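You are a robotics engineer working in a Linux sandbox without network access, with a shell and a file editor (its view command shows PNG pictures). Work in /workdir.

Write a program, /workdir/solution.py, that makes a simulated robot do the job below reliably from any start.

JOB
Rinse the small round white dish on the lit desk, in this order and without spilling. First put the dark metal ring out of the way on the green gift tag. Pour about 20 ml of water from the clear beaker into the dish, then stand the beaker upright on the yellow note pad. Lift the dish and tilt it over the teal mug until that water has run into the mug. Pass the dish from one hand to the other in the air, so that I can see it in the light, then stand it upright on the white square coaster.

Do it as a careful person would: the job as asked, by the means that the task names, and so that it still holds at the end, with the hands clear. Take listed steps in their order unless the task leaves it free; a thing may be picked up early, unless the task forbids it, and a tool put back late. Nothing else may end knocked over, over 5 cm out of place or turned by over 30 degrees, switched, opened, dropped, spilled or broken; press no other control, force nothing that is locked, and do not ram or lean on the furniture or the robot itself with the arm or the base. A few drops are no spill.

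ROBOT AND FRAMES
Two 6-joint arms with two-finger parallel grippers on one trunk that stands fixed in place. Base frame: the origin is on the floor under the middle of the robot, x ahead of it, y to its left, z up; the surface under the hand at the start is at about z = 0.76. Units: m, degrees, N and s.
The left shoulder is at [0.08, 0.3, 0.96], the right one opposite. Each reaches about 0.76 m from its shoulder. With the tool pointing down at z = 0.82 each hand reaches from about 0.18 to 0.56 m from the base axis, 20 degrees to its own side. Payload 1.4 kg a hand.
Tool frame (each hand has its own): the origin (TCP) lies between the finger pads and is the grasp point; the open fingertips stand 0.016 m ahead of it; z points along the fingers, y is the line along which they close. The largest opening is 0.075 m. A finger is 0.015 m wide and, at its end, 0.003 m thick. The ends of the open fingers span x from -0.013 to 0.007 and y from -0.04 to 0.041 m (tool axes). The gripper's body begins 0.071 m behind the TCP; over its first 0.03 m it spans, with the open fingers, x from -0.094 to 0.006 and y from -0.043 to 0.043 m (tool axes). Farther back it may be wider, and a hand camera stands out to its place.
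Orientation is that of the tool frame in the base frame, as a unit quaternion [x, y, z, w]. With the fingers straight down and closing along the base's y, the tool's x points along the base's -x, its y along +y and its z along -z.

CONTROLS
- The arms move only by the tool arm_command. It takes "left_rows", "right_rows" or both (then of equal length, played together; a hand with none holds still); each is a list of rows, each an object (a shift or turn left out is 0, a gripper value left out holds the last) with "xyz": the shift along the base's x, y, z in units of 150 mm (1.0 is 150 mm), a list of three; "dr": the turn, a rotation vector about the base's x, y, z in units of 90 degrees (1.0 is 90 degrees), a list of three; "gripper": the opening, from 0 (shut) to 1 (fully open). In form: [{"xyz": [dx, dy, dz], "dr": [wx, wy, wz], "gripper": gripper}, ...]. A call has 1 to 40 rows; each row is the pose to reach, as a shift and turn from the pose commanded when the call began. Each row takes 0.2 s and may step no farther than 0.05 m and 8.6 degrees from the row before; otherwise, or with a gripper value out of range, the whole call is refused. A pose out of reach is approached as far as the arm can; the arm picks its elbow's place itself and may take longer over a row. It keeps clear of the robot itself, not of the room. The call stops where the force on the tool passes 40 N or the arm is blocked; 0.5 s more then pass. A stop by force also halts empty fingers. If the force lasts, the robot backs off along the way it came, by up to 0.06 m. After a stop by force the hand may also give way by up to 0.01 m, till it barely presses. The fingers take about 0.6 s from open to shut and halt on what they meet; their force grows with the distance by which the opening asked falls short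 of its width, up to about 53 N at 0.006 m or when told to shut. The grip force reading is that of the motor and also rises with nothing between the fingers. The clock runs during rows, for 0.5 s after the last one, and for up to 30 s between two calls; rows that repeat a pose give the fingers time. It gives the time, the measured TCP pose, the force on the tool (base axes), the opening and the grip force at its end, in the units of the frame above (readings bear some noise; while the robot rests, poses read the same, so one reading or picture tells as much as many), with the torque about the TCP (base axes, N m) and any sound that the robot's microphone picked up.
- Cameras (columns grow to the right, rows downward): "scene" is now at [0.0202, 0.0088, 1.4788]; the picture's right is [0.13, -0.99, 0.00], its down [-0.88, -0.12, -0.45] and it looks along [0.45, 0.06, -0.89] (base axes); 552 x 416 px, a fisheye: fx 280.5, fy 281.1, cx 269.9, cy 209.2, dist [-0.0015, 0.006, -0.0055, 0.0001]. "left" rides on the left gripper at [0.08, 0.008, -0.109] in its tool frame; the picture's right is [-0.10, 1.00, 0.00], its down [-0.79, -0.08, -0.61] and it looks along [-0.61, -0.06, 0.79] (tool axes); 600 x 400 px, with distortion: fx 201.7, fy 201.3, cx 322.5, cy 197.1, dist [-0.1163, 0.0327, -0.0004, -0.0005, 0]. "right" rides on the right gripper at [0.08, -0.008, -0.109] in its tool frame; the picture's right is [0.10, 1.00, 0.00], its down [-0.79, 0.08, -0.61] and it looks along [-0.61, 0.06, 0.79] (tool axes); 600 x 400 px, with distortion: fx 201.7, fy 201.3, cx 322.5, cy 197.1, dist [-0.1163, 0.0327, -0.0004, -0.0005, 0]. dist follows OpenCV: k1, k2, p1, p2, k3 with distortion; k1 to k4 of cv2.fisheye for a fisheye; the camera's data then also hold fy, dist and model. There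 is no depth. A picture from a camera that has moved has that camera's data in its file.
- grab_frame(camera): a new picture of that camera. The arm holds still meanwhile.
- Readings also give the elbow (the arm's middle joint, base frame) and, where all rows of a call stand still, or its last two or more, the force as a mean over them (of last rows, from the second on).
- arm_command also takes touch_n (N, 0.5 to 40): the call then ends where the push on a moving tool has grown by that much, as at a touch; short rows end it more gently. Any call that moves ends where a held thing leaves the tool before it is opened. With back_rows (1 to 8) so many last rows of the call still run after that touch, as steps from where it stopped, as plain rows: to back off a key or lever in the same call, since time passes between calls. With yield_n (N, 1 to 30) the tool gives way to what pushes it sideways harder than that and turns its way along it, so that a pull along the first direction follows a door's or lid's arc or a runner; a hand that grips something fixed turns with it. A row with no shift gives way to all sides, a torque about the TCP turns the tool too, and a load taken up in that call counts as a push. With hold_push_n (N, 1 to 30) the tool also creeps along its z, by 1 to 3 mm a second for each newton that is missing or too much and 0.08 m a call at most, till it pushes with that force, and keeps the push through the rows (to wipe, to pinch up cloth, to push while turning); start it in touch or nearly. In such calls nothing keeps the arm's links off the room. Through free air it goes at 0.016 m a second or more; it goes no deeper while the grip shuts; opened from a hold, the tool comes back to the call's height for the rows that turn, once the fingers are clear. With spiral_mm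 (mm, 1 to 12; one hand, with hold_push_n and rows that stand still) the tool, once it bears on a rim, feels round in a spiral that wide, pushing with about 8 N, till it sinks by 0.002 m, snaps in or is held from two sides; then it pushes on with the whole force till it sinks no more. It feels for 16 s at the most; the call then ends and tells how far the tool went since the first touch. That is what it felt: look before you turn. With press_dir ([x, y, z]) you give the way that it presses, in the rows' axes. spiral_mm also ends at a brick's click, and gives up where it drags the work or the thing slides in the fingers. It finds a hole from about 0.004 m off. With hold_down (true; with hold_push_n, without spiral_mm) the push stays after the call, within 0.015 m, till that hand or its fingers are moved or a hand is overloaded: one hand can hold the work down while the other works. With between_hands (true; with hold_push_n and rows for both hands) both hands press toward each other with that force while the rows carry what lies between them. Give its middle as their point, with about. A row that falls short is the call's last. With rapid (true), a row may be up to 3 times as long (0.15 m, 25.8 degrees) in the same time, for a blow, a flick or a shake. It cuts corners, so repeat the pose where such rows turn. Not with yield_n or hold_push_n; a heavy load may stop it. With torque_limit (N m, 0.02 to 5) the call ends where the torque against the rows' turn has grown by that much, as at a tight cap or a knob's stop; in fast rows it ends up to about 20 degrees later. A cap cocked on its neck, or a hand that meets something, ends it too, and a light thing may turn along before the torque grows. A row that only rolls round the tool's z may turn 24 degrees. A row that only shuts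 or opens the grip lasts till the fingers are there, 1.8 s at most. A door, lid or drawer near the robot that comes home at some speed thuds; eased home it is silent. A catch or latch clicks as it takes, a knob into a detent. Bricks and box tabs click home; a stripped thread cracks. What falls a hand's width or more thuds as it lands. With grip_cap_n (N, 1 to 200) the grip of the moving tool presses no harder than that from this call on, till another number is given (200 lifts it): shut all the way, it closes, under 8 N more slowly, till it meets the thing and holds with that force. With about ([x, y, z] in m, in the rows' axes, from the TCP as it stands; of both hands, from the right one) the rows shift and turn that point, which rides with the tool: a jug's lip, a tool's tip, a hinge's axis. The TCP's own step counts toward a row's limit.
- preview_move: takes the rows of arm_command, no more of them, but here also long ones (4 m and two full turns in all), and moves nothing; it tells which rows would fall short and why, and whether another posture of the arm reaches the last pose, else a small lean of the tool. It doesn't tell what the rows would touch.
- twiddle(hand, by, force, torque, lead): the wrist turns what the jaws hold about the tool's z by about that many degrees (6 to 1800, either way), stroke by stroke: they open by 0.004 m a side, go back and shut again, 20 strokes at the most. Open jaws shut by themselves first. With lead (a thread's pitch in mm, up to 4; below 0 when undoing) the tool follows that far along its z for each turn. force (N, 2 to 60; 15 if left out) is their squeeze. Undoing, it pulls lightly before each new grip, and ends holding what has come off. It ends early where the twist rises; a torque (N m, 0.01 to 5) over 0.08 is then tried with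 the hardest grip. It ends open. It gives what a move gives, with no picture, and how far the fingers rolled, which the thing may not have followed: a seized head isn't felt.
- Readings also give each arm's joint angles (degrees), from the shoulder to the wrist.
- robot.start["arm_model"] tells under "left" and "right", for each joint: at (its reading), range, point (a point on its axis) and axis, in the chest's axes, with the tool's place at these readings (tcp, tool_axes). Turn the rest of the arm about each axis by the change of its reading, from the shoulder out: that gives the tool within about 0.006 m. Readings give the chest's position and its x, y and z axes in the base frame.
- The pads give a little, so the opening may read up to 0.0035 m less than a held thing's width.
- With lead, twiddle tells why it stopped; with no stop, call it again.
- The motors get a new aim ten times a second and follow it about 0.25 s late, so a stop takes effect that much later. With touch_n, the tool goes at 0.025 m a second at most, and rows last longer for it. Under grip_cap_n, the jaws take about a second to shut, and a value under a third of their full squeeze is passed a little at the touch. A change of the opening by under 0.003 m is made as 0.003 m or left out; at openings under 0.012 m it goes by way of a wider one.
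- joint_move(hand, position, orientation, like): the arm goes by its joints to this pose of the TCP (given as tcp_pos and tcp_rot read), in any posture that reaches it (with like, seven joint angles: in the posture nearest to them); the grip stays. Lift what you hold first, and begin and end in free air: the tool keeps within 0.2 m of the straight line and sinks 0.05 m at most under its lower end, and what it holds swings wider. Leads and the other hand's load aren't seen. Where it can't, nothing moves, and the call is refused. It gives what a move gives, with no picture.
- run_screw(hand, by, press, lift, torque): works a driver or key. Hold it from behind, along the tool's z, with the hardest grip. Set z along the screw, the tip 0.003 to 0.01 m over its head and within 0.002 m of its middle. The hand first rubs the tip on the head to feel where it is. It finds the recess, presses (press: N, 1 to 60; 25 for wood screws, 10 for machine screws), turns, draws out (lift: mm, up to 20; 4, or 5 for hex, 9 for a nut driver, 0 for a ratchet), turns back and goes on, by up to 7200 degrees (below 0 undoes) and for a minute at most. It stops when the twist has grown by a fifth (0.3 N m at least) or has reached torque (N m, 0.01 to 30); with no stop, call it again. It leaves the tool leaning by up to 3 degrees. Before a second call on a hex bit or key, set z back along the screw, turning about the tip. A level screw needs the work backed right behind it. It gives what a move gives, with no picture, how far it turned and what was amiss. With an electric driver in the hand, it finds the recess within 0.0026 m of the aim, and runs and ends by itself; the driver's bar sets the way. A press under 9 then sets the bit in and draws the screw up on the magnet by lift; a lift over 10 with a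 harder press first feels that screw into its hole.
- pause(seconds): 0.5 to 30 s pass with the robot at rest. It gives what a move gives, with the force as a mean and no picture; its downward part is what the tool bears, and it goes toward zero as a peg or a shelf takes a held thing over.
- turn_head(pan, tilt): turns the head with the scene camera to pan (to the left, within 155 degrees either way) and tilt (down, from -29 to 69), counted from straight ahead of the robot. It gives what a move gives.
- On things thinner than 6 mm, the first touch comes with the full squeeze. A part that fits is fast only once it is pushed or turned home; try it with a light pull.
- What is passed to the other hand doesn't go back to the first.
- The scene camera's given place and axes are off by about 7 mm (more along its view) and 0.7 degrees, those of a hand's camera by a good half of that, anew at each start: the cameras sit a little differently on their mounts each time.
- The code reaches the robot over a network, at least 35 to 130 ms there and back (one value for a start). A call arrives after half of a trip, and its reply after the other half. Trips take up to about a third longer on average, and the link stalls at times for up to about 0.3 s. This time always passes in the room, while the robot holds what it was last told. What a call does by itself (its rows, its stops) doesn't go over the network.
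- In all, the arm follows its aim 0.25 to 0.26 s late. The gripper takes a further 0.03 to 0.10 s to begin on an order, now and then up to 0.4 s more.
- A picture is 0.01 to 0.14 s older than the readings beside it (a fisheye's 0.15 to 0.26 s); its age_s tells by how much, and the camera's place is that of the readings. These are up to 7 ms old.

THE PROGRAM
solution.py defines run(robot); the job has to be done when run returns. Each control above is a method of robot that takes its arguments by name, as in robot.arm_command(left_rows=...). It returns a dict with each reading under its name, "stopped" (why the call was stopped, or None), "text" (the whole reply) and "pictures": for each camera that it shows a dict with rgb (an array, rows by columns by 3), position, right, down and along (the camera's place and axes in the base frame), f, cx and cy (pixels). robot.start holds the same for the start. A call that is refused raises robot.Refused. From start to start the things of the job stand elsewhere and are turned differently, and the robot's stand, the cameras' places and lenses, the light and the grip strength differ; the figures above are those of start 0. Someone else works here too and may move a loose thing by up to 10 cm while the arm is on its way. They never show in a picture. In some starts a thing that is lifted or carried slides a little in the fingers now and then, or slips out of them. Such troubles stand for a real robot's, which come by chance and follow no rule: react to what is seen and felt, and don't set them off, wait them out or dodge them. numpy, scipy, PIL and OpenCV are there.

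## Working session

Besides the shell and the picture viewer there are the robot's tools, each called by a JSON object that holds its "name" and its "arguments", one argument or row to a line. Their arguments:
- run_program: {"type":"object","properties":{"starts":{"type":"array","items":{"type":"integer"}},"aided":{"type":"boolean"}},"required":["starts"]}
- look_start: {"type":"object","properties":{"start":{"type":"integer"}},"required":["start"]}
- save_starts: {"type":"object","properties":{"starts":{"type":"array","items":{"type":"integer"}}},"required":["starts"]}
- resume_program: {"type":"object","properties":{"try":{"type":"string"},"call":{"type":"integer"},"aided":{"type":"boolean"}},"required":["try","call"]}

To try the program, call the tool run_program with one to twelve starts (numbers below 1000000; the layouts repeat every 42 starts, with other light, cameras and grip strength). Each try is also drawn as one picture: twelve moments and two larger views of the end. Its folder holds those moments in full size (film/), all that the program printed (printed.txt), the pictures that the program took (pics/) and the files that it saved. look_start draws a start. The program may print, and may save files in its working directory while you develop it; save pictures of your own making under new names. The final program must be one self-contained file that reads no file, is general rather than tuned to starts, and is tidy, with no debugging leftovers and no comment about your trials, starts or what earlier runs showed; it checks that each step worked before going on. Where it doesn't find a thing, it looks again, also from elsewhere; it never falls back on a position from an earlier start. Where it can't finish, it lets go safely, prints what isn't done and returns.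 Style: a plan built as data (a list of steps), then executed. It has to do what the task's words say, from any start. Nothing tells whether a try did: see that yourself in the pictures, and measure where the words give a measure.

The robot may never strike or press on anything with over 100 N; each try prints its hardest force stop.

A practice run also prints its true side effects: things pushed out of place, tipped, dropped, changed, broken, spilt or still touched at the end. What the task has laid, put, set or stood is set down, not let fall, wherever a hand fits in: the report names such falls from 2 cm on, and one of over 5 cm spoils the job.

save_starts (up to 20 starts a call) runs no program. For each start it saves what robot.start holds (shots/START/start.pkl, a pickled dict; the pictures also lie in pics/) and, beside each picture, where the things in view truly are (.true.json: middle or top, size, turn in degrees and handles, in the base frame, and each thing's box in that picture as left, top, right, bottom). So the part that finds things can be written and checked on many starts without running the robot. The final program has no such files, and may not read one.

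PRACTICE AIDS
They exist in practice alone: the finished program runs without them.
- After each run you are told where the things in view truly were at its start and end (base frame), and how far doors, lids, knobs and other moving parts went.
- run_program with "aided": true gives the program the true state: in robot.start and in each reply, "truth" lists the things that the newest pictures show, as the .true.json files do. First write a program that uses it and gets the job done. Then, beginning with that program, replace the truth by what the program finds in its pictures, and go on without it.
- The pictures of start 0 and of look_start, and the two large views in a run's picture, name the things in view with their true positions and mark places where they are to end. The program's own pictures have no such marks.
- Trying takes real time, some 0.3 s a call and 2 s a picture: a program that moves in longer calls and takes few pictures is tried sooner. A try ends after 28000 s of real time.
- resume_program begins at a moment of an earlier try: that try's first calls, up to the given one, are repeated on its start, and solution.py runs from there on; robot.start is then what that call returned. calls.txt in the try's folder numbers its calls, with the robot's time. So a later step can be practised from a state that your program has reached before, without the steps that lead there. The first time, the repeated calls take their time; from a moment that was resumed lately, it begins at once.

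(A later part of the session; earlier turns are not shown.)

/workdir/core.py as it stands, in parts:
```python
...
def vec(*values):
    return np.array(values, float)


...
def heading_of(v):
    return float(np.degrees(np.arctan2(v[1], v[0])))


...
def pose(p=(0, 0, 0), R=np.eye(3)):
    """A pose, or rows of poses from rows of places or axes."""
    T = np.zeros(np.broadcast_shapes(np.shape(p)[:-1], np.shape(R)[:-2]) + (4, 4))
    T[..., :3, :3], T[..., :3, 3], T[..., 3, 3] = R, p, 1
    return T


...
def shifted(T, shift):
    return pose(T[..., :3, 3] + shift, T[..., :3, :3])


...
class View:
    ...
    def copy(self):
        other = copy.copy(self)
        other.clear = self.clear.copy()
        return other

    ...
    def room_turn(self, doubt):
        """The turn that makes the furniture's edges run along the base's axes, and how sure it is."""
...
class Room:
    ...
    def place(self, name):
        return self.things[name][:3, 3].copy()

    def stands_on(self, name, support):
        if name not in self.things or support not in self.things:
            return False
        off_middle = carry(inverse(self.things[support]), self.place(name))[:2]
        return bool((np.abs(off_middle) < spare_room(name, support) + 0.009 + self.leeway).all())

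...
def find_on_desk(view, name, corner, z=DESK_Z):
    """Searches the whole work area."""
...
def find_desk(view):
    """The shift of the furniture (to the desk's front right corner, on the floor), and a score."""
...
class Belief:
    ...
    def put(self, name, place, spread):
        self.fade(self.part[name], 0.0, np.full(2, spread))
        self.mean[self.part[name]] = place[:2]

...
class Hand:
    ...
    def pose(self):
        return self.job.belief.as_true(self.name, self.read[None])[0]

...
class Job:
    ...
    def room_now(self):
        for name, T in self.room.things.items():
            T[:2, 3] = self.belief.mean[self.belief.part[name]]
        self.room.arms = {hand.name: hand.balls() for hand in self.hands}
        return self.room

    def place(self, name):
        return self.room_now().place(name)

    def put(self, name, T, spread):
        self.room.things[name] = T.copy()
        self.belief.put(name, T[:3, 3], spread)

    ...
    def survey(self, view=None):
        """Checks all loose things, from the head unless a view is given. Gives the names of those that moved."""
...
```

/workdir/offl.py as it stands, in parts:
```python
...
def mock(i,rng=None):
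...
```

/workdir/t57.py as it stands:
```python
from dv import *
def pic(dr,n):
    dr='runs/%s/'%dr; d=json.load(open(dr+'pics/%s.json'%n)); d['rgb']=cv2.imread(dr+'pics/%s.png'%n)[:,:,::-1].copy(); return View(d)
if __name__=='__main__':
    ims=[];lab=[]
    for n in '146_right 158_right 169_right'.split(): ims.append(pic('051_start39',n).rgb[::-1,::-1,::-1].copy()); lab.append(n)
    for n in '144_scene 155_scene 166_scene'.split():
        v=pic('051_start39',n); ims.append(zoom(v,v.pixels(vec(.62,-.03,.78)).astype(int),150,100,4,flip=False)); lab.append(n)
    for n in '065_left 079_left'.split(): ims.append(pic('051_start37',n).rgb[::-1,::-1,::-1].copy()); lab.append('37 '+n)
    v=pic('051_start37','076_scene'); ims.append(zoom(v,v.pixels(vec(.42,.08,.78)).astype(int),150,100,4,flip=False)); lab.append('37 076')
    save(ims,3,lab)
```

View /workdir/v/m.png

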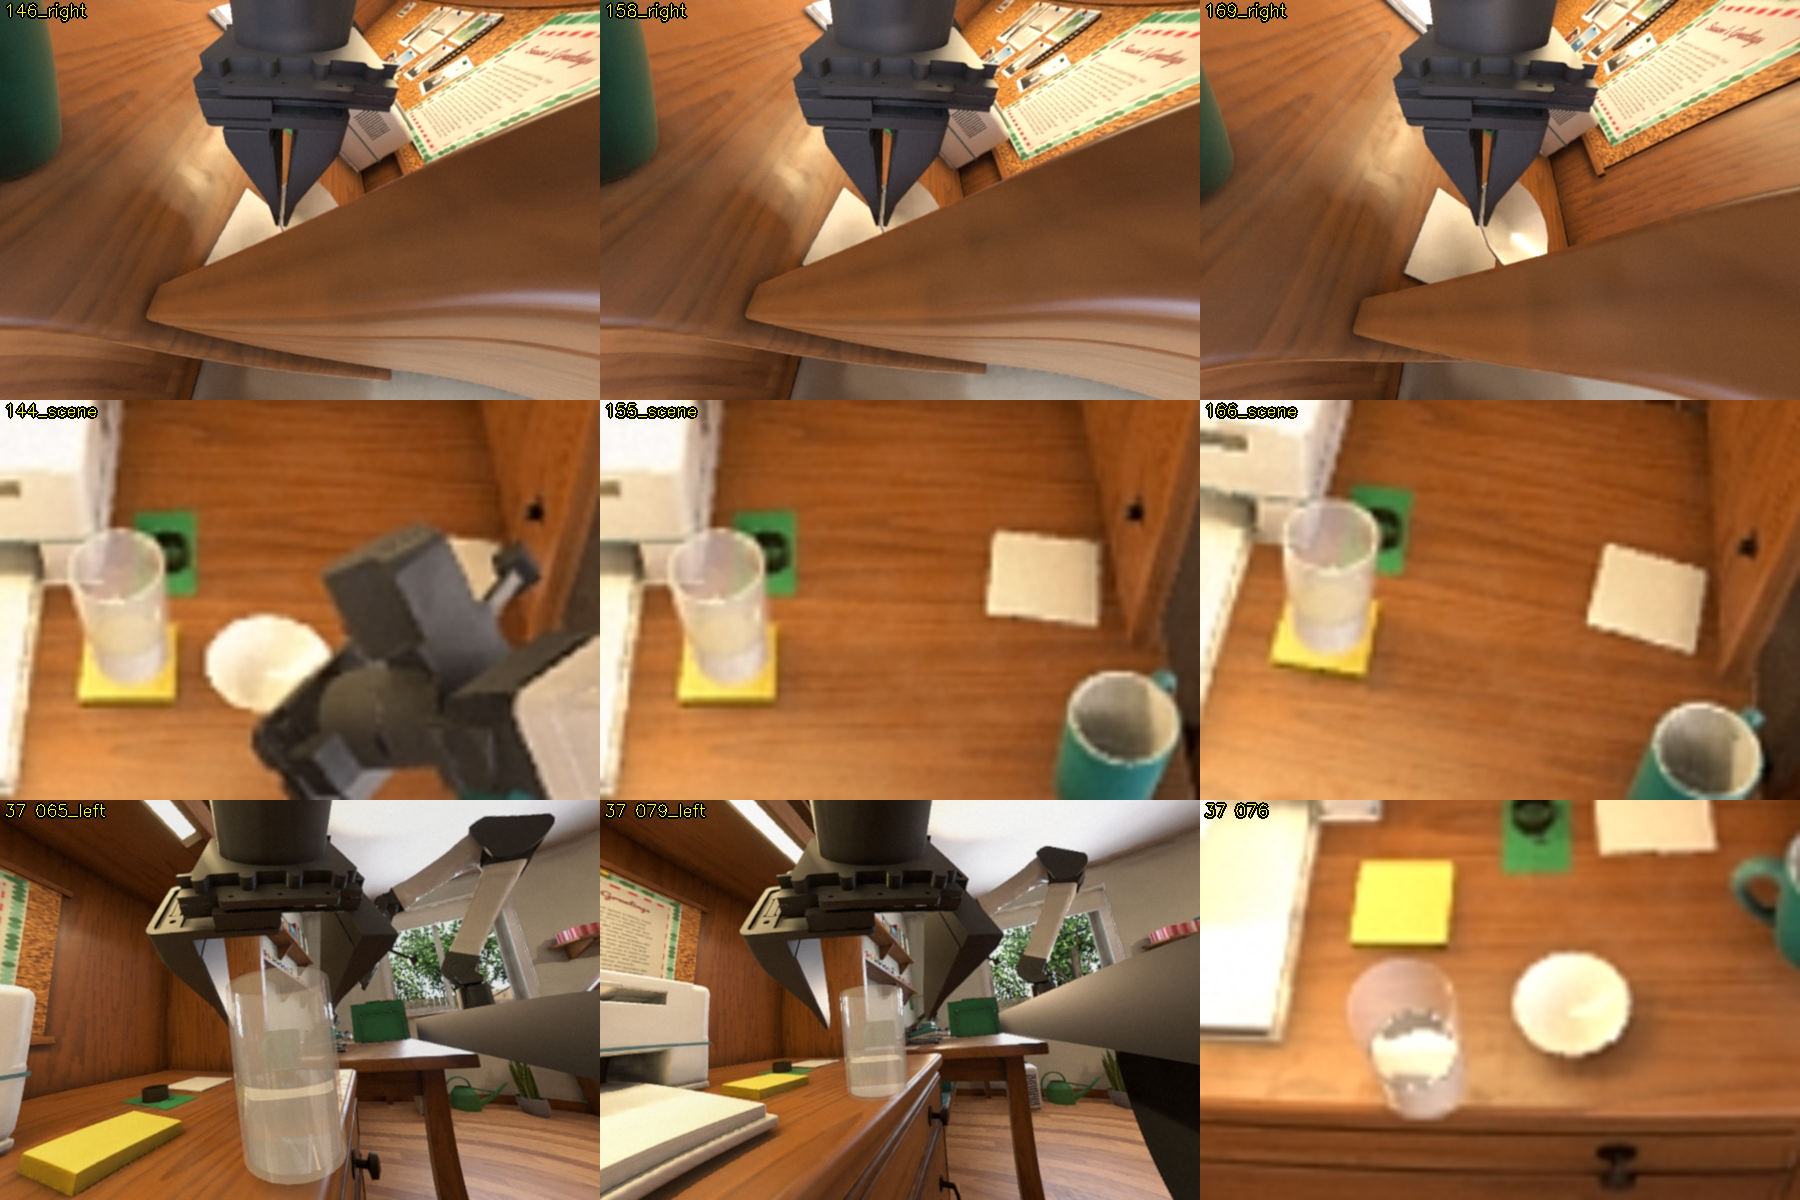

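```bash
cd /workdir; cat > t58.py <<'EOF'
from t57 import *
from offl import *
L=[]; core.note=lambda *a:L.append(a); core.keep=lambda *a,**k:None
def aimed(v,corner=None):
    R,_=v.room_turn(1.0); v.pose[:3,:3]=R@v.pose[:3,:3]; c,fit=find_desk(v)
    if corner is not None: v.pose[:3,3]+=corner-c
    return c,fit
job=mock(0); job.room.things={}
for n in('054_scene','076_scene'):
    v=pic('051_start37',n); c,f=aimed(v); v.pose[2,3]-=c[2]; print(n,c,find_on_desk(v,'beaker',c*vec(1,1,0))[0][:3,3])
dr='051_start39'; v=pic(dr,'006_scene'); c,f=aimed(v); corner=c*vec(1,1,0); v.pose[:3,3]+=corner-c; job.room.corner=corner; print(corner,job.survey(v))
for n in '059 103 104 105 118 128 144 155 156 166 167 184 185 186 189 194 199 204 209 214'.split():
    v=pic(dr,n+'_scene'); 
    if n in('059','103','155','166','184','189','194','199','204','209','214'):
        P0=v.pose.copy(); c,f=aimed(v,corner); head=(v.pose[:3,:3]@P0[:3,:3].T,v.pose[:3,3]-P0[:3,3])
    else: v.pose=pose(v.eye+head[1],head[0]@v.pose[:3,:3])
    if n=='059': job.put('ring',pose(job.place('tag')+vec(-.009,-.005,.001)),.003)
    if n=='103': job.put('beaker',pose(job.place('pad')+vec(.004,-.002,.012)),.003)
    if n=='118': del job.room.things['dish']; job.right.load=('dish',pose())
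    if n=='184': job.right.load=None; job.put('dish',pose(job.place('coaster')+vec(.004,.002,.004)),.003)
    if n in('118','128','144'): continue
    job.attempt={'155':1,'156':1,'166':2,'167':2,'184':2}.get(n,0) if n<'189' else (int(n)-184)//5
    L.clear(); m=job.survey(v); r=job.room_now()
    print(n,m,r.stands_on('ring','tag'),[' '.join(map(str,a[1:])) for a in L if a[0]=='survey' and a[1] in('ring','tag')])
EOF
python t58.py | cut -c1-260
```

```text
054_scene [ 0.3476 -0.2022 -0.0092] [0.3707 0.1295 0.76  ]
076_scene [ 0.3551 -0.2021 -0.0087] [0.3707 0.1331 0.76  ]
[ 0.4014 -0.2483 -0.    ] ['mug', 'dish', 'beaker', 'ring', 'pad', 'tag', 'coaster']
059 [] True ['ring score 0.93  [0.685  0.0886 0.761 ] [-1. -1.]', 'tag score 1.11  [0.6945 0.0943 0.76  ] [-0. -1.]']
103 [] True ['tag score 0.54  [0.6943 0.0943 0.76  ] [-1. -1.]']
104 [] True ['tag score 0.54  [0.6942 0.0943 0.76  ] [-1. -1.]']
105 [] True ['tag score 0.52  [0.6942 0.0944 0.76  ] [-1. -1.]']
155 [] True ['tag score 1.04  [0.6946 0.0942 0.76  ] [-0. -1.]']
156 [] True ['tag score 1.04  [0.6947 0.0942 0.76  ] [-0. -1.]']
166 [] True ['tag score 0.45  [0.693  0.0944 0.76  ] [-2. -1.]']
167 [] True ['tag score 0.43  [0.6929 0.0944 0.76  ] [-2. -1.]']
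184 [] True ['tag score 0.86  [0.6932 0.0945 0.76  ] [-2. -0.]']
185 [] True ['tag score 0.86  [0.6932 0.0946 0.76  ] [-2. -0.]']
186 [] True ['tag score 0.86  [0.6933 0.0946 0.76  ] [-2. -0.]']
189 [] True ['tag score 0.83  [0.6957 0.094  0.76  ] [ 1. -1.]']
194 [] True ['tag score 0.90  [0.6931 0.0947 0.76  ] [-2. -0.]']
199 [] True ['tag score 0.45  [0.6934 0.0946 0.76  ] [-2. -0.]']
204 [] True ['tag score 0.90  [0.6953 0.094  0.76  ] [ 0. -1.]']
209 [] True ['tag score 0.90  [0.6946 0.0941 0.76  ] [-0. -1.]']
214 [] True ['tag score 0.87  [0.6955 0.0949 0.76  ] [ 1. -0.]']
```

```bash
cd /workdir; cat > t59.py <<'EOF'
from t57 import *
from offl import *
import sys
L=[]; core.note=lambda *a:L.append(a); core.keep=lambda *a,**k:None
def aimed(v,corner=None):
    R,_=v.room_turn(1.0); v.pose[:3,:3]=R@v.pose[:3,:3]; c,fit=find_desk(v)
    if corner is not None: v.pose[:3,3]+=corner-c
    return c,fit
job=mock(0); job.room.things={}
dr='051_start39'; v=pic(dr,'006_scene'); c,f=aimed(v); corner=c*vec(1,1,0); v.pose[:3,3]+=corner-c; job.room.corner=corner; job.survey(v)
head=(v.pose[:3,:3]@pic(dr,'006_scene').pose[:3,:3].T,v.pose[:3,3]-pic(dr,'006_scene').pose[:3,3])
T0={k:T.copy() for k,T in job.room_now().things.items()}; V={}
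for n in '103 104 105 155 156 166 167 184 185 186 189 194 199 204 209 214'.split():
    v=pic(dr,n+'_scene')
    if n in('155','166','189','194','199','204','209','214'):
        P0=v.pose.copy(); c,f=aimed(v,corner); head=(v.pose[:3,:3]@P0[:3,:3].T,v.pose[:3,3]-P0[:3,3])
    else: v.pose=pose(v.eye+head[1],head[0]@v.pose[:3,:3])
    V[n]=v
for seed in range(int(sys.argv[1]),int(sys.argv[2])):
    rng=np.random.default_rng(seed); J=lambda:np.r_[rng.normal(0,.002,2),0]
    for k,T in T0.items(): job.put(k,shifted(T,J()),.002)
    job.put('ring',pose(job.place('tag')+vec(-.009,-.005,.001)+J()),.003); job.put('beaker',pose(job.place('pad')+vec(.004,-.002,.012)+J()),.003); job.right.load=None
    for n,v in V.items():
        if n=='155': del job.room.things['dish']; job.right.load=('dish',pose())
        if n=='184': job.right.load=None; job.put('dish',pose(job.place('coaster')+vec(.004,.002,.004)),.003)
        job.attempt={'155':1,'156':1,'166':2,'167':2,'184':2}.get(n,0) if n<'189' else (int(n)-184)//5
        L.clear(); m=job.survey(v); r=job.room_now()
        if m: print(seed,n,m,r.stands_on('ring','tag'),[' '.join(map(str,a[1:])) for a in L if a[0]=='survey' and a[1] in m],'%.0f'%heading_of(r.things[m[0]][:3,0]),flush=True)
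    print(seed,'end',job.room_now().stands_on('ring','tag'),flush=True)
EOF
export OMP_NUM_THREADS=1; (python t59.py 0 8 > o0.txt & python t59.py 8 16 > o1.txt; wait); cat o0.txt o1.txt | cut -c1-200
```

```text
0 end True
1 166 ['tag'] False ['tag score 0.66  [0.7129 0.1176 0.76  ] [18. 22.]'] 6
1 end False
2 end True
3 end True
4 end True
5 199 ['tag'] False ['tag score 0.69  [0.7134 0.1163 0.76  ] [18. 24.]'] 7
5 end False
6 end True
7 166 ['tag'] False ['tag score 0.63  [0.7124 0.1175 0.76  ] [16. 22.]'] 8
7 end False
8 end True
9 end True
10 end True
11 end True
12 end True
13 166 ['tag'] False ['tag score 0.54  [0.7127 0.1171 0.76  ] [17. 23.]'] 7
13 end False
14 185 ['tag'] False ['tag score 0.47  [0.7122 0.1161 0.76  ] [12. 23.]'] 9
14 end False
15 end True
```

```bash
cd /workdir; ls; wc -l src/*; cat src/p7*
```

```text
__pycache__
build.sh
cal.pkl
cam.py
core.py
core_047.py
core_049.py
dev.py
devlog.py
devrun.py
dv.py
e1.py
e2.py
e3.py
e70.py
e71.py
e72.py
ed.py
fallback_021.py
fallback_041.py
fallback_043.py
fallback_050.py
final.py
final.sh
fingerba.py
kin.py
lay.py
log.txt
manh.py
mont.py
mugcases.pkl
o0.txt
o1.txt
offl.py
ov.py
pexp.py
pexp2.py
pics
runs
shots
solution.py
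src
src_047
st1_3.pkl
st1_5.pkl
st8_6.pkl
start0
stub.py
t1.py
t10.py
t11.py
t12.py
t13.py
t14.py
t15.py
t16.py
t17.py
t18.py
t19.py
t2.py
t20.py
t21.py
t22.py
t23.py
t24.py
t25.py
t26.py
t27.py
t28.py
t29.py
t3.py
t30.py
t31.py
t32.py
t33.py
t34.py
t35.py
t36.py
t37.py
t38.py
t39.py
t4.py
t40.py
t41.py
t42.py
t43.py
t44.py
t45.py
t46.py
t47.py
t48.py
t49.py
t5.py
t50.py
t51.py
t52.py
t53.py
t54.py
t55.py
t56.py
t57.py
t58.py
t59.py
t6.py
t7.py
t8.py
t9.py
tops.py
v
variant.sh
vs.pkl
   106 src/p1_geometry.py
   231 src/p2_view.py
   120 src/p3_things.py
   269 src/p4_arm.py
   233 src/p5_find.py
   354 src/p6_hand.py
   124 src/p7_job.py
   279 src/p8_plan.py
   351 src/p9_steps.py
    50 src/pa_run.py
  2117 total


# ----------------------------------------------------------------------------
# The robot and what it knows of the desk
# ----------------------------------------------------------------------------

HEAD_AIMS = ((0, 55), (12, 50), (-12, 60))


def parked(name):
    return pose(vec(0.29, 0.37 * MIRROR[name], 0.97), tool_axes(0, 55))


class Job:
    def __init__(self, robot):
        self.robot, self.readings = robot, robot.start
        self.belief, self.room = Belief(), Room()
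        self.left, self.right = self.hands = [Hand(self, name) for name in HANDS]
        self.head = None
        self.attempt = 0
        self.placed, self.beaker_fill, self.dips, self.emptied, self.passed_to = set(), None, 0, False, None

    def call(self, control, **arguments):
        self.readings = getattr(self.robot, control)(**arguments)
        return self.readings

    def dump(self, tag):  # DEV
        __import__("devrun").dump(self, tag)  # DEV

    def picture(self, camera):
        return View(self.robot.grab_frame(camera=camera)["pictures"][camera])

    def other(self, hand):
        return self.right if hand is self.left else self.left

    def holder(self, name):
        return next((hand for hand in self.hands if hand.load and hand.load[0] == name), None)

    def room_now(self):
        for name, T in self.room.things.items():
            T[:2, 3] = self.belief.mean[self.belief.part[name]]
        self.room.arms = {hand.name: hand.balls() for hand in self.hands}
        return self.room

    def place(self, name):
        return self.room_now().place(name)

    def put(self, name, T, spread):
        self.room.things[name] = T.copy()
        self.belief.put(name, T[:3, 3], spread)

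    def aim_head(self, aim):
        """Turns the head, and sets its camera right by the furniture."""
        self.call("turn_head", pan=aim[0], tilt=aim[1])
        self.call("pause", seconds=0.5)
        self.head = pose(), np.zeros(3)
        view = self.overview()
        R, _ = view.room_turn(1.0)
        view.pose[:3, :3] = R @ view.pose[:3, :3]
        corner, fit = find_desk(view)
        note("desk", corner, "fit %.2f" % fit, rotvec_of(R))  # DEV
        if fit < 0.4:
            return None
        if self.room.corner is None:
            self.room.corner = corner * vec(1, 1, 0)
        self.head = pose(R=R), self.room.corner - corner
        view.pose[:3, 3] += self.head[1]
        return view

    def overview(self):
        view = self.picture("scene")
        view.pose = pose(view.eye + self.head[1], self.head[0][:3, :3] @ view.pose[:3, :3])
        for hand in self.hands:
            view.hide_balls(*hand.balls(loaded=False))
            if hand.load:
                view.hide(carry(hand.held, solid_points(hand.load[0])))
        return view

    def survey(self, view=None):
        """Checks all loose things, from the head unless a view is given. Gives the names of those that moved."""
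        view, room, moved = view or self.overview(), self.room_now(), []
        for name in THINGS:
            if self.holder(name):
                continue
            known = room.things.get(name)
            found, score, hidden = known, 0.0, False
            if known is not None:
                part = unhidden(view, room, name, known[:3, 3])
                found, score, _ = find_thing(part, name, known, grid(span(0.012, 0.002), span(0.012, 0.002), [0]))
                hidden = share_in_sight(part, name, known) < 0.6
            if score < SEEN_WELL:
                found, score = self.search(view, name)
            if hidden and (score < 0.9 - 0.1 * self.attempt
                           or share_in_sight(unhidden(view, room, name, found[:3, 3]), name, found) < 0.95):
                continue
            note("survey", name, "score %.2f" % score, "hidden" * int(hidden), found[:3, 3], "" if known is None else ((found - known)[:2, 3] * 1000).round())  # DEV
            if score >= SEEN_WELL and (known is None or np.linalg.norm((found - known)[:2, 3]) > (0.02 if hidden else 0.01)):
                self.put(name, found, 0.0025)
                moved.append(name)
                note("MOVED" * (known is not None), name)  # DEV
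                if name == "mug":
                    room.handle = find_handle(view, found)
        keep("scene", view, list(room.things.items()))  # DEV
        return moved

    def shows(self, name):
        """Whether the head sees a thing upright at its known place."""
        known = self.room_now().things[name]
        view = unhidden(self.overview(), self.room, name, known[:3, 3])
        return find_thing(view, name, known, grid(span(0.008, 0.002), span(0.008, 0.002), [0]))[1] >= SEEN_WELL

    def search(self, view, name):
        """Looks for a thing anywhere: in the dish, on the desk or on a flat thing."""
        room, nearby = self.room, grid(span(0.012, 0.002), span(0.012, 0.002), [0])
        if name == "ring" and "dish" in room.things:
            found, score, _ = find_thing(view, name, pose(room.place("dish") + RING_SEAT * UP), nearby)
            if score > SEEN_WELL:
                return found, score
        view = unhidden(view, room, name)
        found, score, _ = find_on_desk(view, name, room.corner)
        for support in FLAT.keys() & room.things.keys() if name in ROUND else ():
            if np.linalg.norm((found - room.things[support])[:2, 3]) < FLAT[support][0] / 2:
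                return find_thing(view, name, shifted(found, FLAT[support][2] * UP), nearby)[:2]
        return found, score
```

```bash
cd /workdir; cat src/p5*; cat t59.py; cat t57.py
```

```text
# ----------------------------------------------------------------------------
# Finding things in pictures
# ----------------------------------------------------------------------------

TINTS = {  # ranges of log(green / red) and log(blue / green)
    "tag": ((0.2, 1.2), (-1.2, -0.33)), "mug": ((0.15, 1.5), (-0.3, 0.3)), "pad": ((-0.24, 0.1), (-2.0, -0.36)),
    "coaster": ((-0.24, 0.1), (-0.38, 0.1)), "dish": ((-0.26, 0.1), (-0.36, 0.1)), "beaker": ((-0.3, 0.1), (-0.3, 0.15)),
}
WORK_AREA = (vec(0.0, 0.0), vec(0.45, 0.44))  # on the desk, from its front right corner
DESK_EDGES = (  # corners, a point on the brighter side and the step in shade, from the same corner
    (((-0.0075, 0.6), (-0.0075, -0.001)), (0.2, 0.3), 0.2),
    (((-0.0075, -0.001), (0.19, -0.001)), (0.2, 0.3), 0.4),
    (((0.0485, 0.67), (0.0485, 0.4465), (0.2565, 0.4465)), (0.15, 0.55), 0.45),
    (((0.2565, 0.44), (0.2565, 0.394), (0.48, 0.394)), (0.35, 0.5), 0.5),
)
GLIMPSED, SEEN_WELL, SEEN_SURELY = 0.3, 0.42, 0.7


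def face_points(name, eye):
    """Points of a thing that show its colour from `eye` (in the thing's frame), however it is turned."""
    if name in FLAT:
        width, _, thickness = FLAT[name]
        return np.vstack([circle(r * width, thickness, FULL_TURN[::4]) for r in (0.25, 0.42)])
    if name == "dish":
        return circle(0.033, 0.021, FULL_TURN[::2])
    foot, _, height = ROUND[name]
    facing = np.arctan2(eye[1], eye[0]) + np.linspace(-0.9, 0.9, 6)
    return np.vstack([circle(foot, s * height, facing) for s in (0.15, 0.35, 0.55, 0.75)])


def tint_share(view, name, points):
    """For rows of points, the share of the visible ones that has the thing's colour."""
    uv = view.pixels(points)
    seen = view.visible(uv)
    ratios = np.diff(view.sample(view.log, uv), axis=-1)
    low, high = np.array(TINTS[name]).T
    slack = 0.0 if view.fisheye else 0.08  # a hand's camera shows stronger casts
    fits = ((ratios > low - slack) & (ratios < high + slack)).all(-1)
    return (fits * seen).sum(-1) / np.maximum(seen.sum(-1), 0.12 * seen.shape[-1])


def find_thing(view, name, T, shifts, turns=(0,), doubt=(0.01, 0.01, 0, 0, 0, 0)):
    """Looks for a thing at these shifts and turns from pose T. Gives its pose, a score and the covariance."""
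    tint = np.ones(len(shifts))
    if name in TINTS:
        faces = carry(T, face_points(name, carry(inverse(T), view.eye)))
        tint = np.minimum(tint_share(view, name, faces + shifts[:, None]) / 0.8, 1)
    likely = np.argsort(0.01 * np.linalg.norm(shifts, axis=1) - tint)[:3000] if name in TINTS else np.arange(len(shifts))
    likely = likely[tint[likely] > 0.3]
    if not len(likely):
        return T, 0.0, None
    tries = []
    for angle in turns:
        turned = turned_about(T, T[:3, 3], angle * UP)
        scores = search_outline(view, outlines_of(name, carry(inverse(turned), view.eye)), turned, shifts[likely]) * tint[likely]
        tries.append((scores.max(), shifted(turned, shifts[likely[scores.argmax()]]), tint[likely[scores.argmax()]]))
    _, best, best_tint = max(tries, key=lambda t: t[0])
    found, fit, covariance = fit_outline([view], lambda eye: outlines_of(name, eye), best, doubt, (3, 2, 1.5, 1.5))
    return found, fit * best_tint, covariance


def find_on_desk(view, name, corner, z=DESK_Z):
    """Searches the whole work area."""
    near, far = WORK_AREA
    shifts = grid(*[span(half, 0.004) for half in (far - near) / 2], [0])
    T = pose([*(corner[:2] + (near + far) / 2), z])
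    if name not in FLAT:
        return find_thing(view, name, T, shifts)
    turns = np.arange(0, 180 if name == "tag" else 90, 7.5)
    return find_thing(view, name, T, shifts, turns, (0.01, 0.01, 0, 0, 0, 8))


def find_handle(view, mug):
    """The heading of the mug's handle; where none shows, it is behind the mug."""
    view = view.copy()
    view.hide(carry(mug, solid_points("mug")), 1)
    bow = np.array([(0.056, 0, 0.082), (0.066, 0, 0.076), (0.071, 0, 0.066), (0.072, 0, 0.055), (0.069, 0, 0.044), (0.06, 0, 0.033)])
    headings = np.arange(0, 360, 4)
    uv = view.pixels(mug[:3, 3] + np.einsum("kij,nj->kni", about(UP, headings), bow))
    teal, seen = view.sample(view.shade("green"), uv), view.visible(uv)
    scores = (np.clip((teal + 0.05) / 0.2, -1, 1) * seen).sum(1)
    scores = sum(np.roll(scores, k) for k in (-1, 0, 1)) / 3
    return float(headings[scores.argmax()]) if scores.max() > 0.5 else heading_of(mug[:3, 3] - view.eye)


def find_desk(view):
    """The shift of the furniture (to the desk's front right corner, on the floor), and a score."""
    outlines = [Outline.polyline(np.c_[corners, np.full(len(corners), DESK_Z)], vec(*inner, DESK_Z), "white", contrast, 0.01)
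                for corners, inner, contrast in DESK_EDGES]
    guess = pose(vec(0.4, -0.25, 0))
    shifts = grid(span(0.2, 0.006), span(0.25, 0.006), [0])
    guess = shifted(guess, shifts[search_outline(view, outlines, guess, shifts, 2.5).argmax()])
    shifts = grid(span(0.024, 0.003), span(0.018, 0.003), span(0.03, 0.006))
    guess = shifted(guess, shifts[search_outline(view, outlines, guess, shifts, 1.5).argmax()])
    found, fit, _ = fit_outline([view], lambda eye: outlines, guess, (0.01, 0.01, 0.01, 0, 0, 0), (3, 2, 1.5))
    return found[:3, 3], fit


def unhidden(view, room, name, place=None):
    """The view with all that is covered which may stand between the camera and this thing."""
    view = view.copy()
    for other, T in room.things.items():
        away = T[:3, 3] - view.eye
        if other == name or other not in ROUND or away @ view.pose[:3, 2] < 0.03 or (name, other) == ("dish", "ring"):
            continue
        if (name, other) == ("ring", "dish"):
            _, top, height = ROUND["dish"]
            near = np.arctan2(-away[1], -away[0]) + np.linspace(-0.55, 0.55, 5)
            if -away[2] < 1.2 * np.hypot(*away[:2]):
                view.hide(carry(pose(T[:3, 3]), np.vstack([circle(top, height, near), circle(top, 0, near)])), 1)
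        elif place is None or name in FLAT or np.hypot(*away[:2]) < np.hypot(*(place - view.eye)[:2]):
            view.hide(carry(T, solid_points(other)), 1)
            if other == "mug" and room.handle is not None:
                view.hide(T[:3, 3] + grid((0.04, 0.077), (-0.007, 0.007), (0.022, 0.088)) @ about(UP, room.handle).T, 1)
    return view


def share_in_sight(view, name, T):
    return view.visible(view.pixels(carry(T, solid_points(name)))).mean()


def plainly_gone(view, name, T):
    """Whether a good part of the thing's place is in sight, and not in the thing's colour."""
    faces = carry(T, face_points(name, carry(inverse(T), view.eye)))
    return view.visible(view.pixels(faces)).mean() > 0.3 and tint_share(view, name, faces) < 0.5


def find_in_hand(view, name, in_tool):
    """Finds a held thing, which may have slid or swung between the pads. The view is posed in tool axes.

    Gives its pose in the tool and a score. The known pose stays unless another fits clearly better.
    """
    def outlines(eye):
        return [o.carried(guess) for o in outlines_of(name, carry(inverse(guess), eye))]

    shifts, swings = grid(span(0.014, 0.002), [0], span(0.014, 0.002)), span(24, 3)
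    guess, enough = in_tool, {"ring": SEEN_SURELY, "dish": 0.6, "beaker": SEEN_WELL}[name]
    best = in_tool, fit_outline([view], outlines, pose(), np.zeros(6), (2,))[1]
    for drop in np.arange(0, 0.5 * ROUND[name][2], 0.016):
        guess = in_tool @ pose(-drop * UP)
        scores = np.array([search_outline(view, outlines(view.eye), pose(R=about(EY, s)), shifts, 1.5) for s in swings])
        scores -= 0.004 * np.abs(swings)[:, None] + 6 * np.linalg.norm(shifts, axis=1)
        i, k = np.unravel_index(scores.argmax(), scores.shape)
        for start in (pose(), pose(shifts[k], about(EY, swings[i]))):
            moved, score, _ = fit_outline([view], outlines, start, (0.003, 0.001, 0.003, 1, 3, 1), (4, 3, 2, 1.5, 1.5))
            if score - 20 * max(np.linalg.norm(moved[:3, 3]) - 0.009, 0) > max(best[1] + 0.08 + 0.15 * (drop > 0), enough):
                best = moved @ guess, score
        if best[1] >= SEEN_SURELY:
            break
    return best


# ----------------------------------------------------------------------------
# Water
# ----------------------------------------------------------------------------

LEVELS = np.arange(0.02, 0.08, 0.00025)
POOL_LEVELS = np.arange(0.009, 0.0245, 0.0002)
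DISH_FLOOR = 0.006
ROW_TIME = 0.2
STEADY_FLOW = 18.0  # ml a second; a weak stream clings to the beaker's wall
LIP_HOLD = 1.0  # degrees of tilt past the brim before any water runs
LIP_FLOW = 1.15  # ml a second for each squared degree of tilt beyond that


def bore(z):
    """The beaker's inner radius at height z."""
    foot, top, height = ROUND["beaker"]
    return foot - GLASS + (top - foot) * z / height


def waterline(view, beaker):
    """For each of LEVELS: how clearly a level line shows there on the near wall of the beaker."""
    eye, up = carry(inverse(beaker), view.eye), beaker[2, :3]
    line = circle(1, 0, np.arctan2(eye[1], eye[0]) + np.linspace(-0.9, 0.9, 48))
    line[:, 2] = -(line @ up) / up[2]
    levels = LEVELS[:, None, None]
    wall = view.sample(view.log, view.pixels(carry(beaker, bore(levels) * line + levels * UP)))
    steps = np.gradient(wall.reshape(len(LEVELS), 8, 6, 3).mean(2), axis=0)
    strength = gaussian_filter1d(np.linalg.norm(steps, axis=-1), 2.5, axis=0)
    return np.log(1 + strength / 0.008).mean(1)


def level_of(waterlines):
    """The level that the pictures agree on, and how far it stands out from any other."""
    score = np.mean(waterlines, 0)
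    away = np.abs(LEVELS - LEVELS[score.argmax()])
    weights = np.maximum(score - 0.5 * (score.max() + np.median(score)), 0) * (away < 0.002)
    return float(weights @ LEVELS / weights.sum()), float(score.max() - score[away > 0.003].max())


def millilitres(level):
    return 1e6 * np.pi * bore((level + GLASS_FLOOR) / 2) ** 2 * (level - GLASS_FLOOR)


def pool_radius(z):
    return 0.029 + (z - 0.017) / 1.08


def pool(view, dish):
    """The ml in the level dish, from the line where the darker water meets its wall; 0 where none shows."""
    height = ROUND["dish"][2]
    eye = carry(inverse(dish), view.eye)
    shores, rises = circle(1, 0, FULL_TURN) * pool_radius(POOL_LEVELS)[:, None, None], POOL_LEVELS[:, None, None]
    shores += rises * UP
    sights = shores + (eye - shores) * (height - rises) / (eye[2] - rises)
    uv = view.pixels(carry(dish, shores))
    seen = (np.linalg.norm(sights[..., :2], axis=-1) < pool_radius(height) - 0.002) & view.visible(uv)
    bright = view.sample(view.log, uv).mean(-1)
    steps, seen = np.clip(bright[6:] - bright[:-6], -0.12, 0.12), seen[6:] & seen[:-6]
    clarity = gaussian_filter1d((steps * seen).sum(1) / np.maximum(seen.sum(1), 14), 1)
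    z = np.linspace(DISH_FLOOR, POOL_LEVELS[3 + clarity.argmax()], 50)
    note("pool z %.1f clarity %.3f" % (z[-1] * 1000, clarity.max()))  # DEV
    return float(1e6 * np.pi * np.mean(pool_radius(z) ** 2) * (z[-1] - z[0])) if clarity.max() > 0.07 else 0.0


def dip_tilts(water, portion):
    """Tilts, one a row, that pour a portion from the beaker at an even flow."""
    rows = max(round(portion / (ROW_TIME * STEADY_FLOW)), 2)
    head = LIP_HOLD + np.sqrt(portion / (rows * ROW_TIME * LIP_FLOW))
    return vec(*[brim_tilt(water - portion * (row + 0.5) / rows) + head for row in range(rows)])


def brim_tilt(water):
    """The tilt at which so many ml reach the beaker's lip."""
    height = ROUND["beaker"][2]
    z, dz = np.linspace(GLASS_FLOOR, height, 400, retstep=True)
    tilts = np.arange(85, 10, -0.5)
    shore = np.clip((bore(height) - np.outer(1 / np.tan(np.radians(tilts)), height - z)) / bore(z), -1, 1)
    wet = bore(z) ** 2 * (np.arccos(shore) - shore * np.sqrt(1 - shore ** 2))
    return float(np.interp(water, 1e6 * dz * wet.sum(1), tilts))
from t57 import *
from offl import *
import sys
L=[]; core.note=lambda *a:L.append(a); core.keep=lambda *a,**k:None
def aimed(v,corner=None):
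    R,_=v.room_turn(1.0); v.pose[:3,:3]=R@v.pose[:3,:3]; c,fit=find_desk(v)
    if corner is not None: v.pose[:3,3]+=corner-c
    return c,fit
job=mock(0); job.room.things={}
dr='051_start39'; v=pic(dr,'006_scene'); c,f=aimed(v); corner=c*vec(1,1,0); v.pose[:3,3]+=corner-c; job.room.corner=corner; job.survey(v)
head=(v.pose[:3,:3]@pic(dr,'006_scene').pose[:3,:3].T,v.pose[:3,3]-pic(dr,'006_scene').pose[:3,3])
T0={k:T.copy() for k,T in job.room_now().things.items()}; V={}
for n in '103 104 105 155 156 166 167 184 185 186 189 194 199 204 209 214'.split():
    v=pic(dr,n+'_scene')
    if n in('155','166','189','194','199','204','209','214'):
        P0=v.pose.copy(); c,f=aimed(v,corner); head=(v.pose[:3,:3]@P0[:3,:3].T,v.pose[:3,3]-P0[:3,3])
    else: v.pose=pose(v.eye+head[1],head[0]@v.pose[:3,:3])
    V[n]=v
for seed in range(int(sys.argv[1]),int(sys.argv[2])):
    rng=np.random.default_rng(seed); J=lambda:np.r_[rng.normal(0,.002,2),0]
    for k,T in T0.items(): job.put(k,shifted(T,J()),.002)
    job.put('ring',pose(job.place('tag')+vec(-.009,-.005,.001)+J()),.003); job.put('beaker',pose(job.place('pad')+vec(.004,-.002,.012)+J()),.003); job.right.load=None
    for n,v in V.items():
        if n=='155': del job.room.things['dish']; job.right.load=('dish',pose())
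        if n=='184': job.right.load=None; job.put('dish',pose(job.place('coaster')+vec(.004,.002,.004)),.003)
        job.attempt={'155':1,'156':1,'166':2,'167':2,'184':2}.get(n,0) if n<'189' else (int(n)-184)//5
        L.clear(); m=job.survey(v); r=job.room_now()
        if m: print(seed,n,m,r.stands_on('ring','tag'),[' '.join(map(str,a[1:])) for a in L if a[0]=='survey' and a[1] in m],'%.0f'%heading_of(r.things[m[0]][:3,0]),flush=True)
    print(seed,'end',job.room_now().stands_on('ring','tag'),flush=True)
from dv import *
def pic(dr,n):
    dr='runs/%s/'%dr; d=json.load(open(dr+'pics/%s.json'%n)); d['rgb']=cv2.imread(dr+'pics/%s.png'%n)[:,:,::-1].copy(); return View(d)
if __name__=='__main__':
    ims=[];lab=[]
    for n in '146_right 158_right 169_right'.split(): ims.append(pic('051_start39',n).rgb[::-1,::-1,::-1].copy()); lab.append(n)
    for n in '144_scene 155_scene 166_scene'.split():
        v=pic('051_start39',n); ims.append(zoom(v,v.pixels(vec(.62,-.03,.78)).astype(int),150,100,4,flip=False)); lab.append(n)
    for n in '065_left 079_left'.split(): ims.append(pic('051_start37',n).rgb[::-1,::-1,::-1].copy()); lab.append('37 '+n)
    v=pic('051_start37','076_scene'); ims.append(zoom(v,v.pixels(vec(.42,.08,.78)).astype(int),150,100,4,flip=False)); lab.append('37 076')
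    save(ims,3,lab)
```

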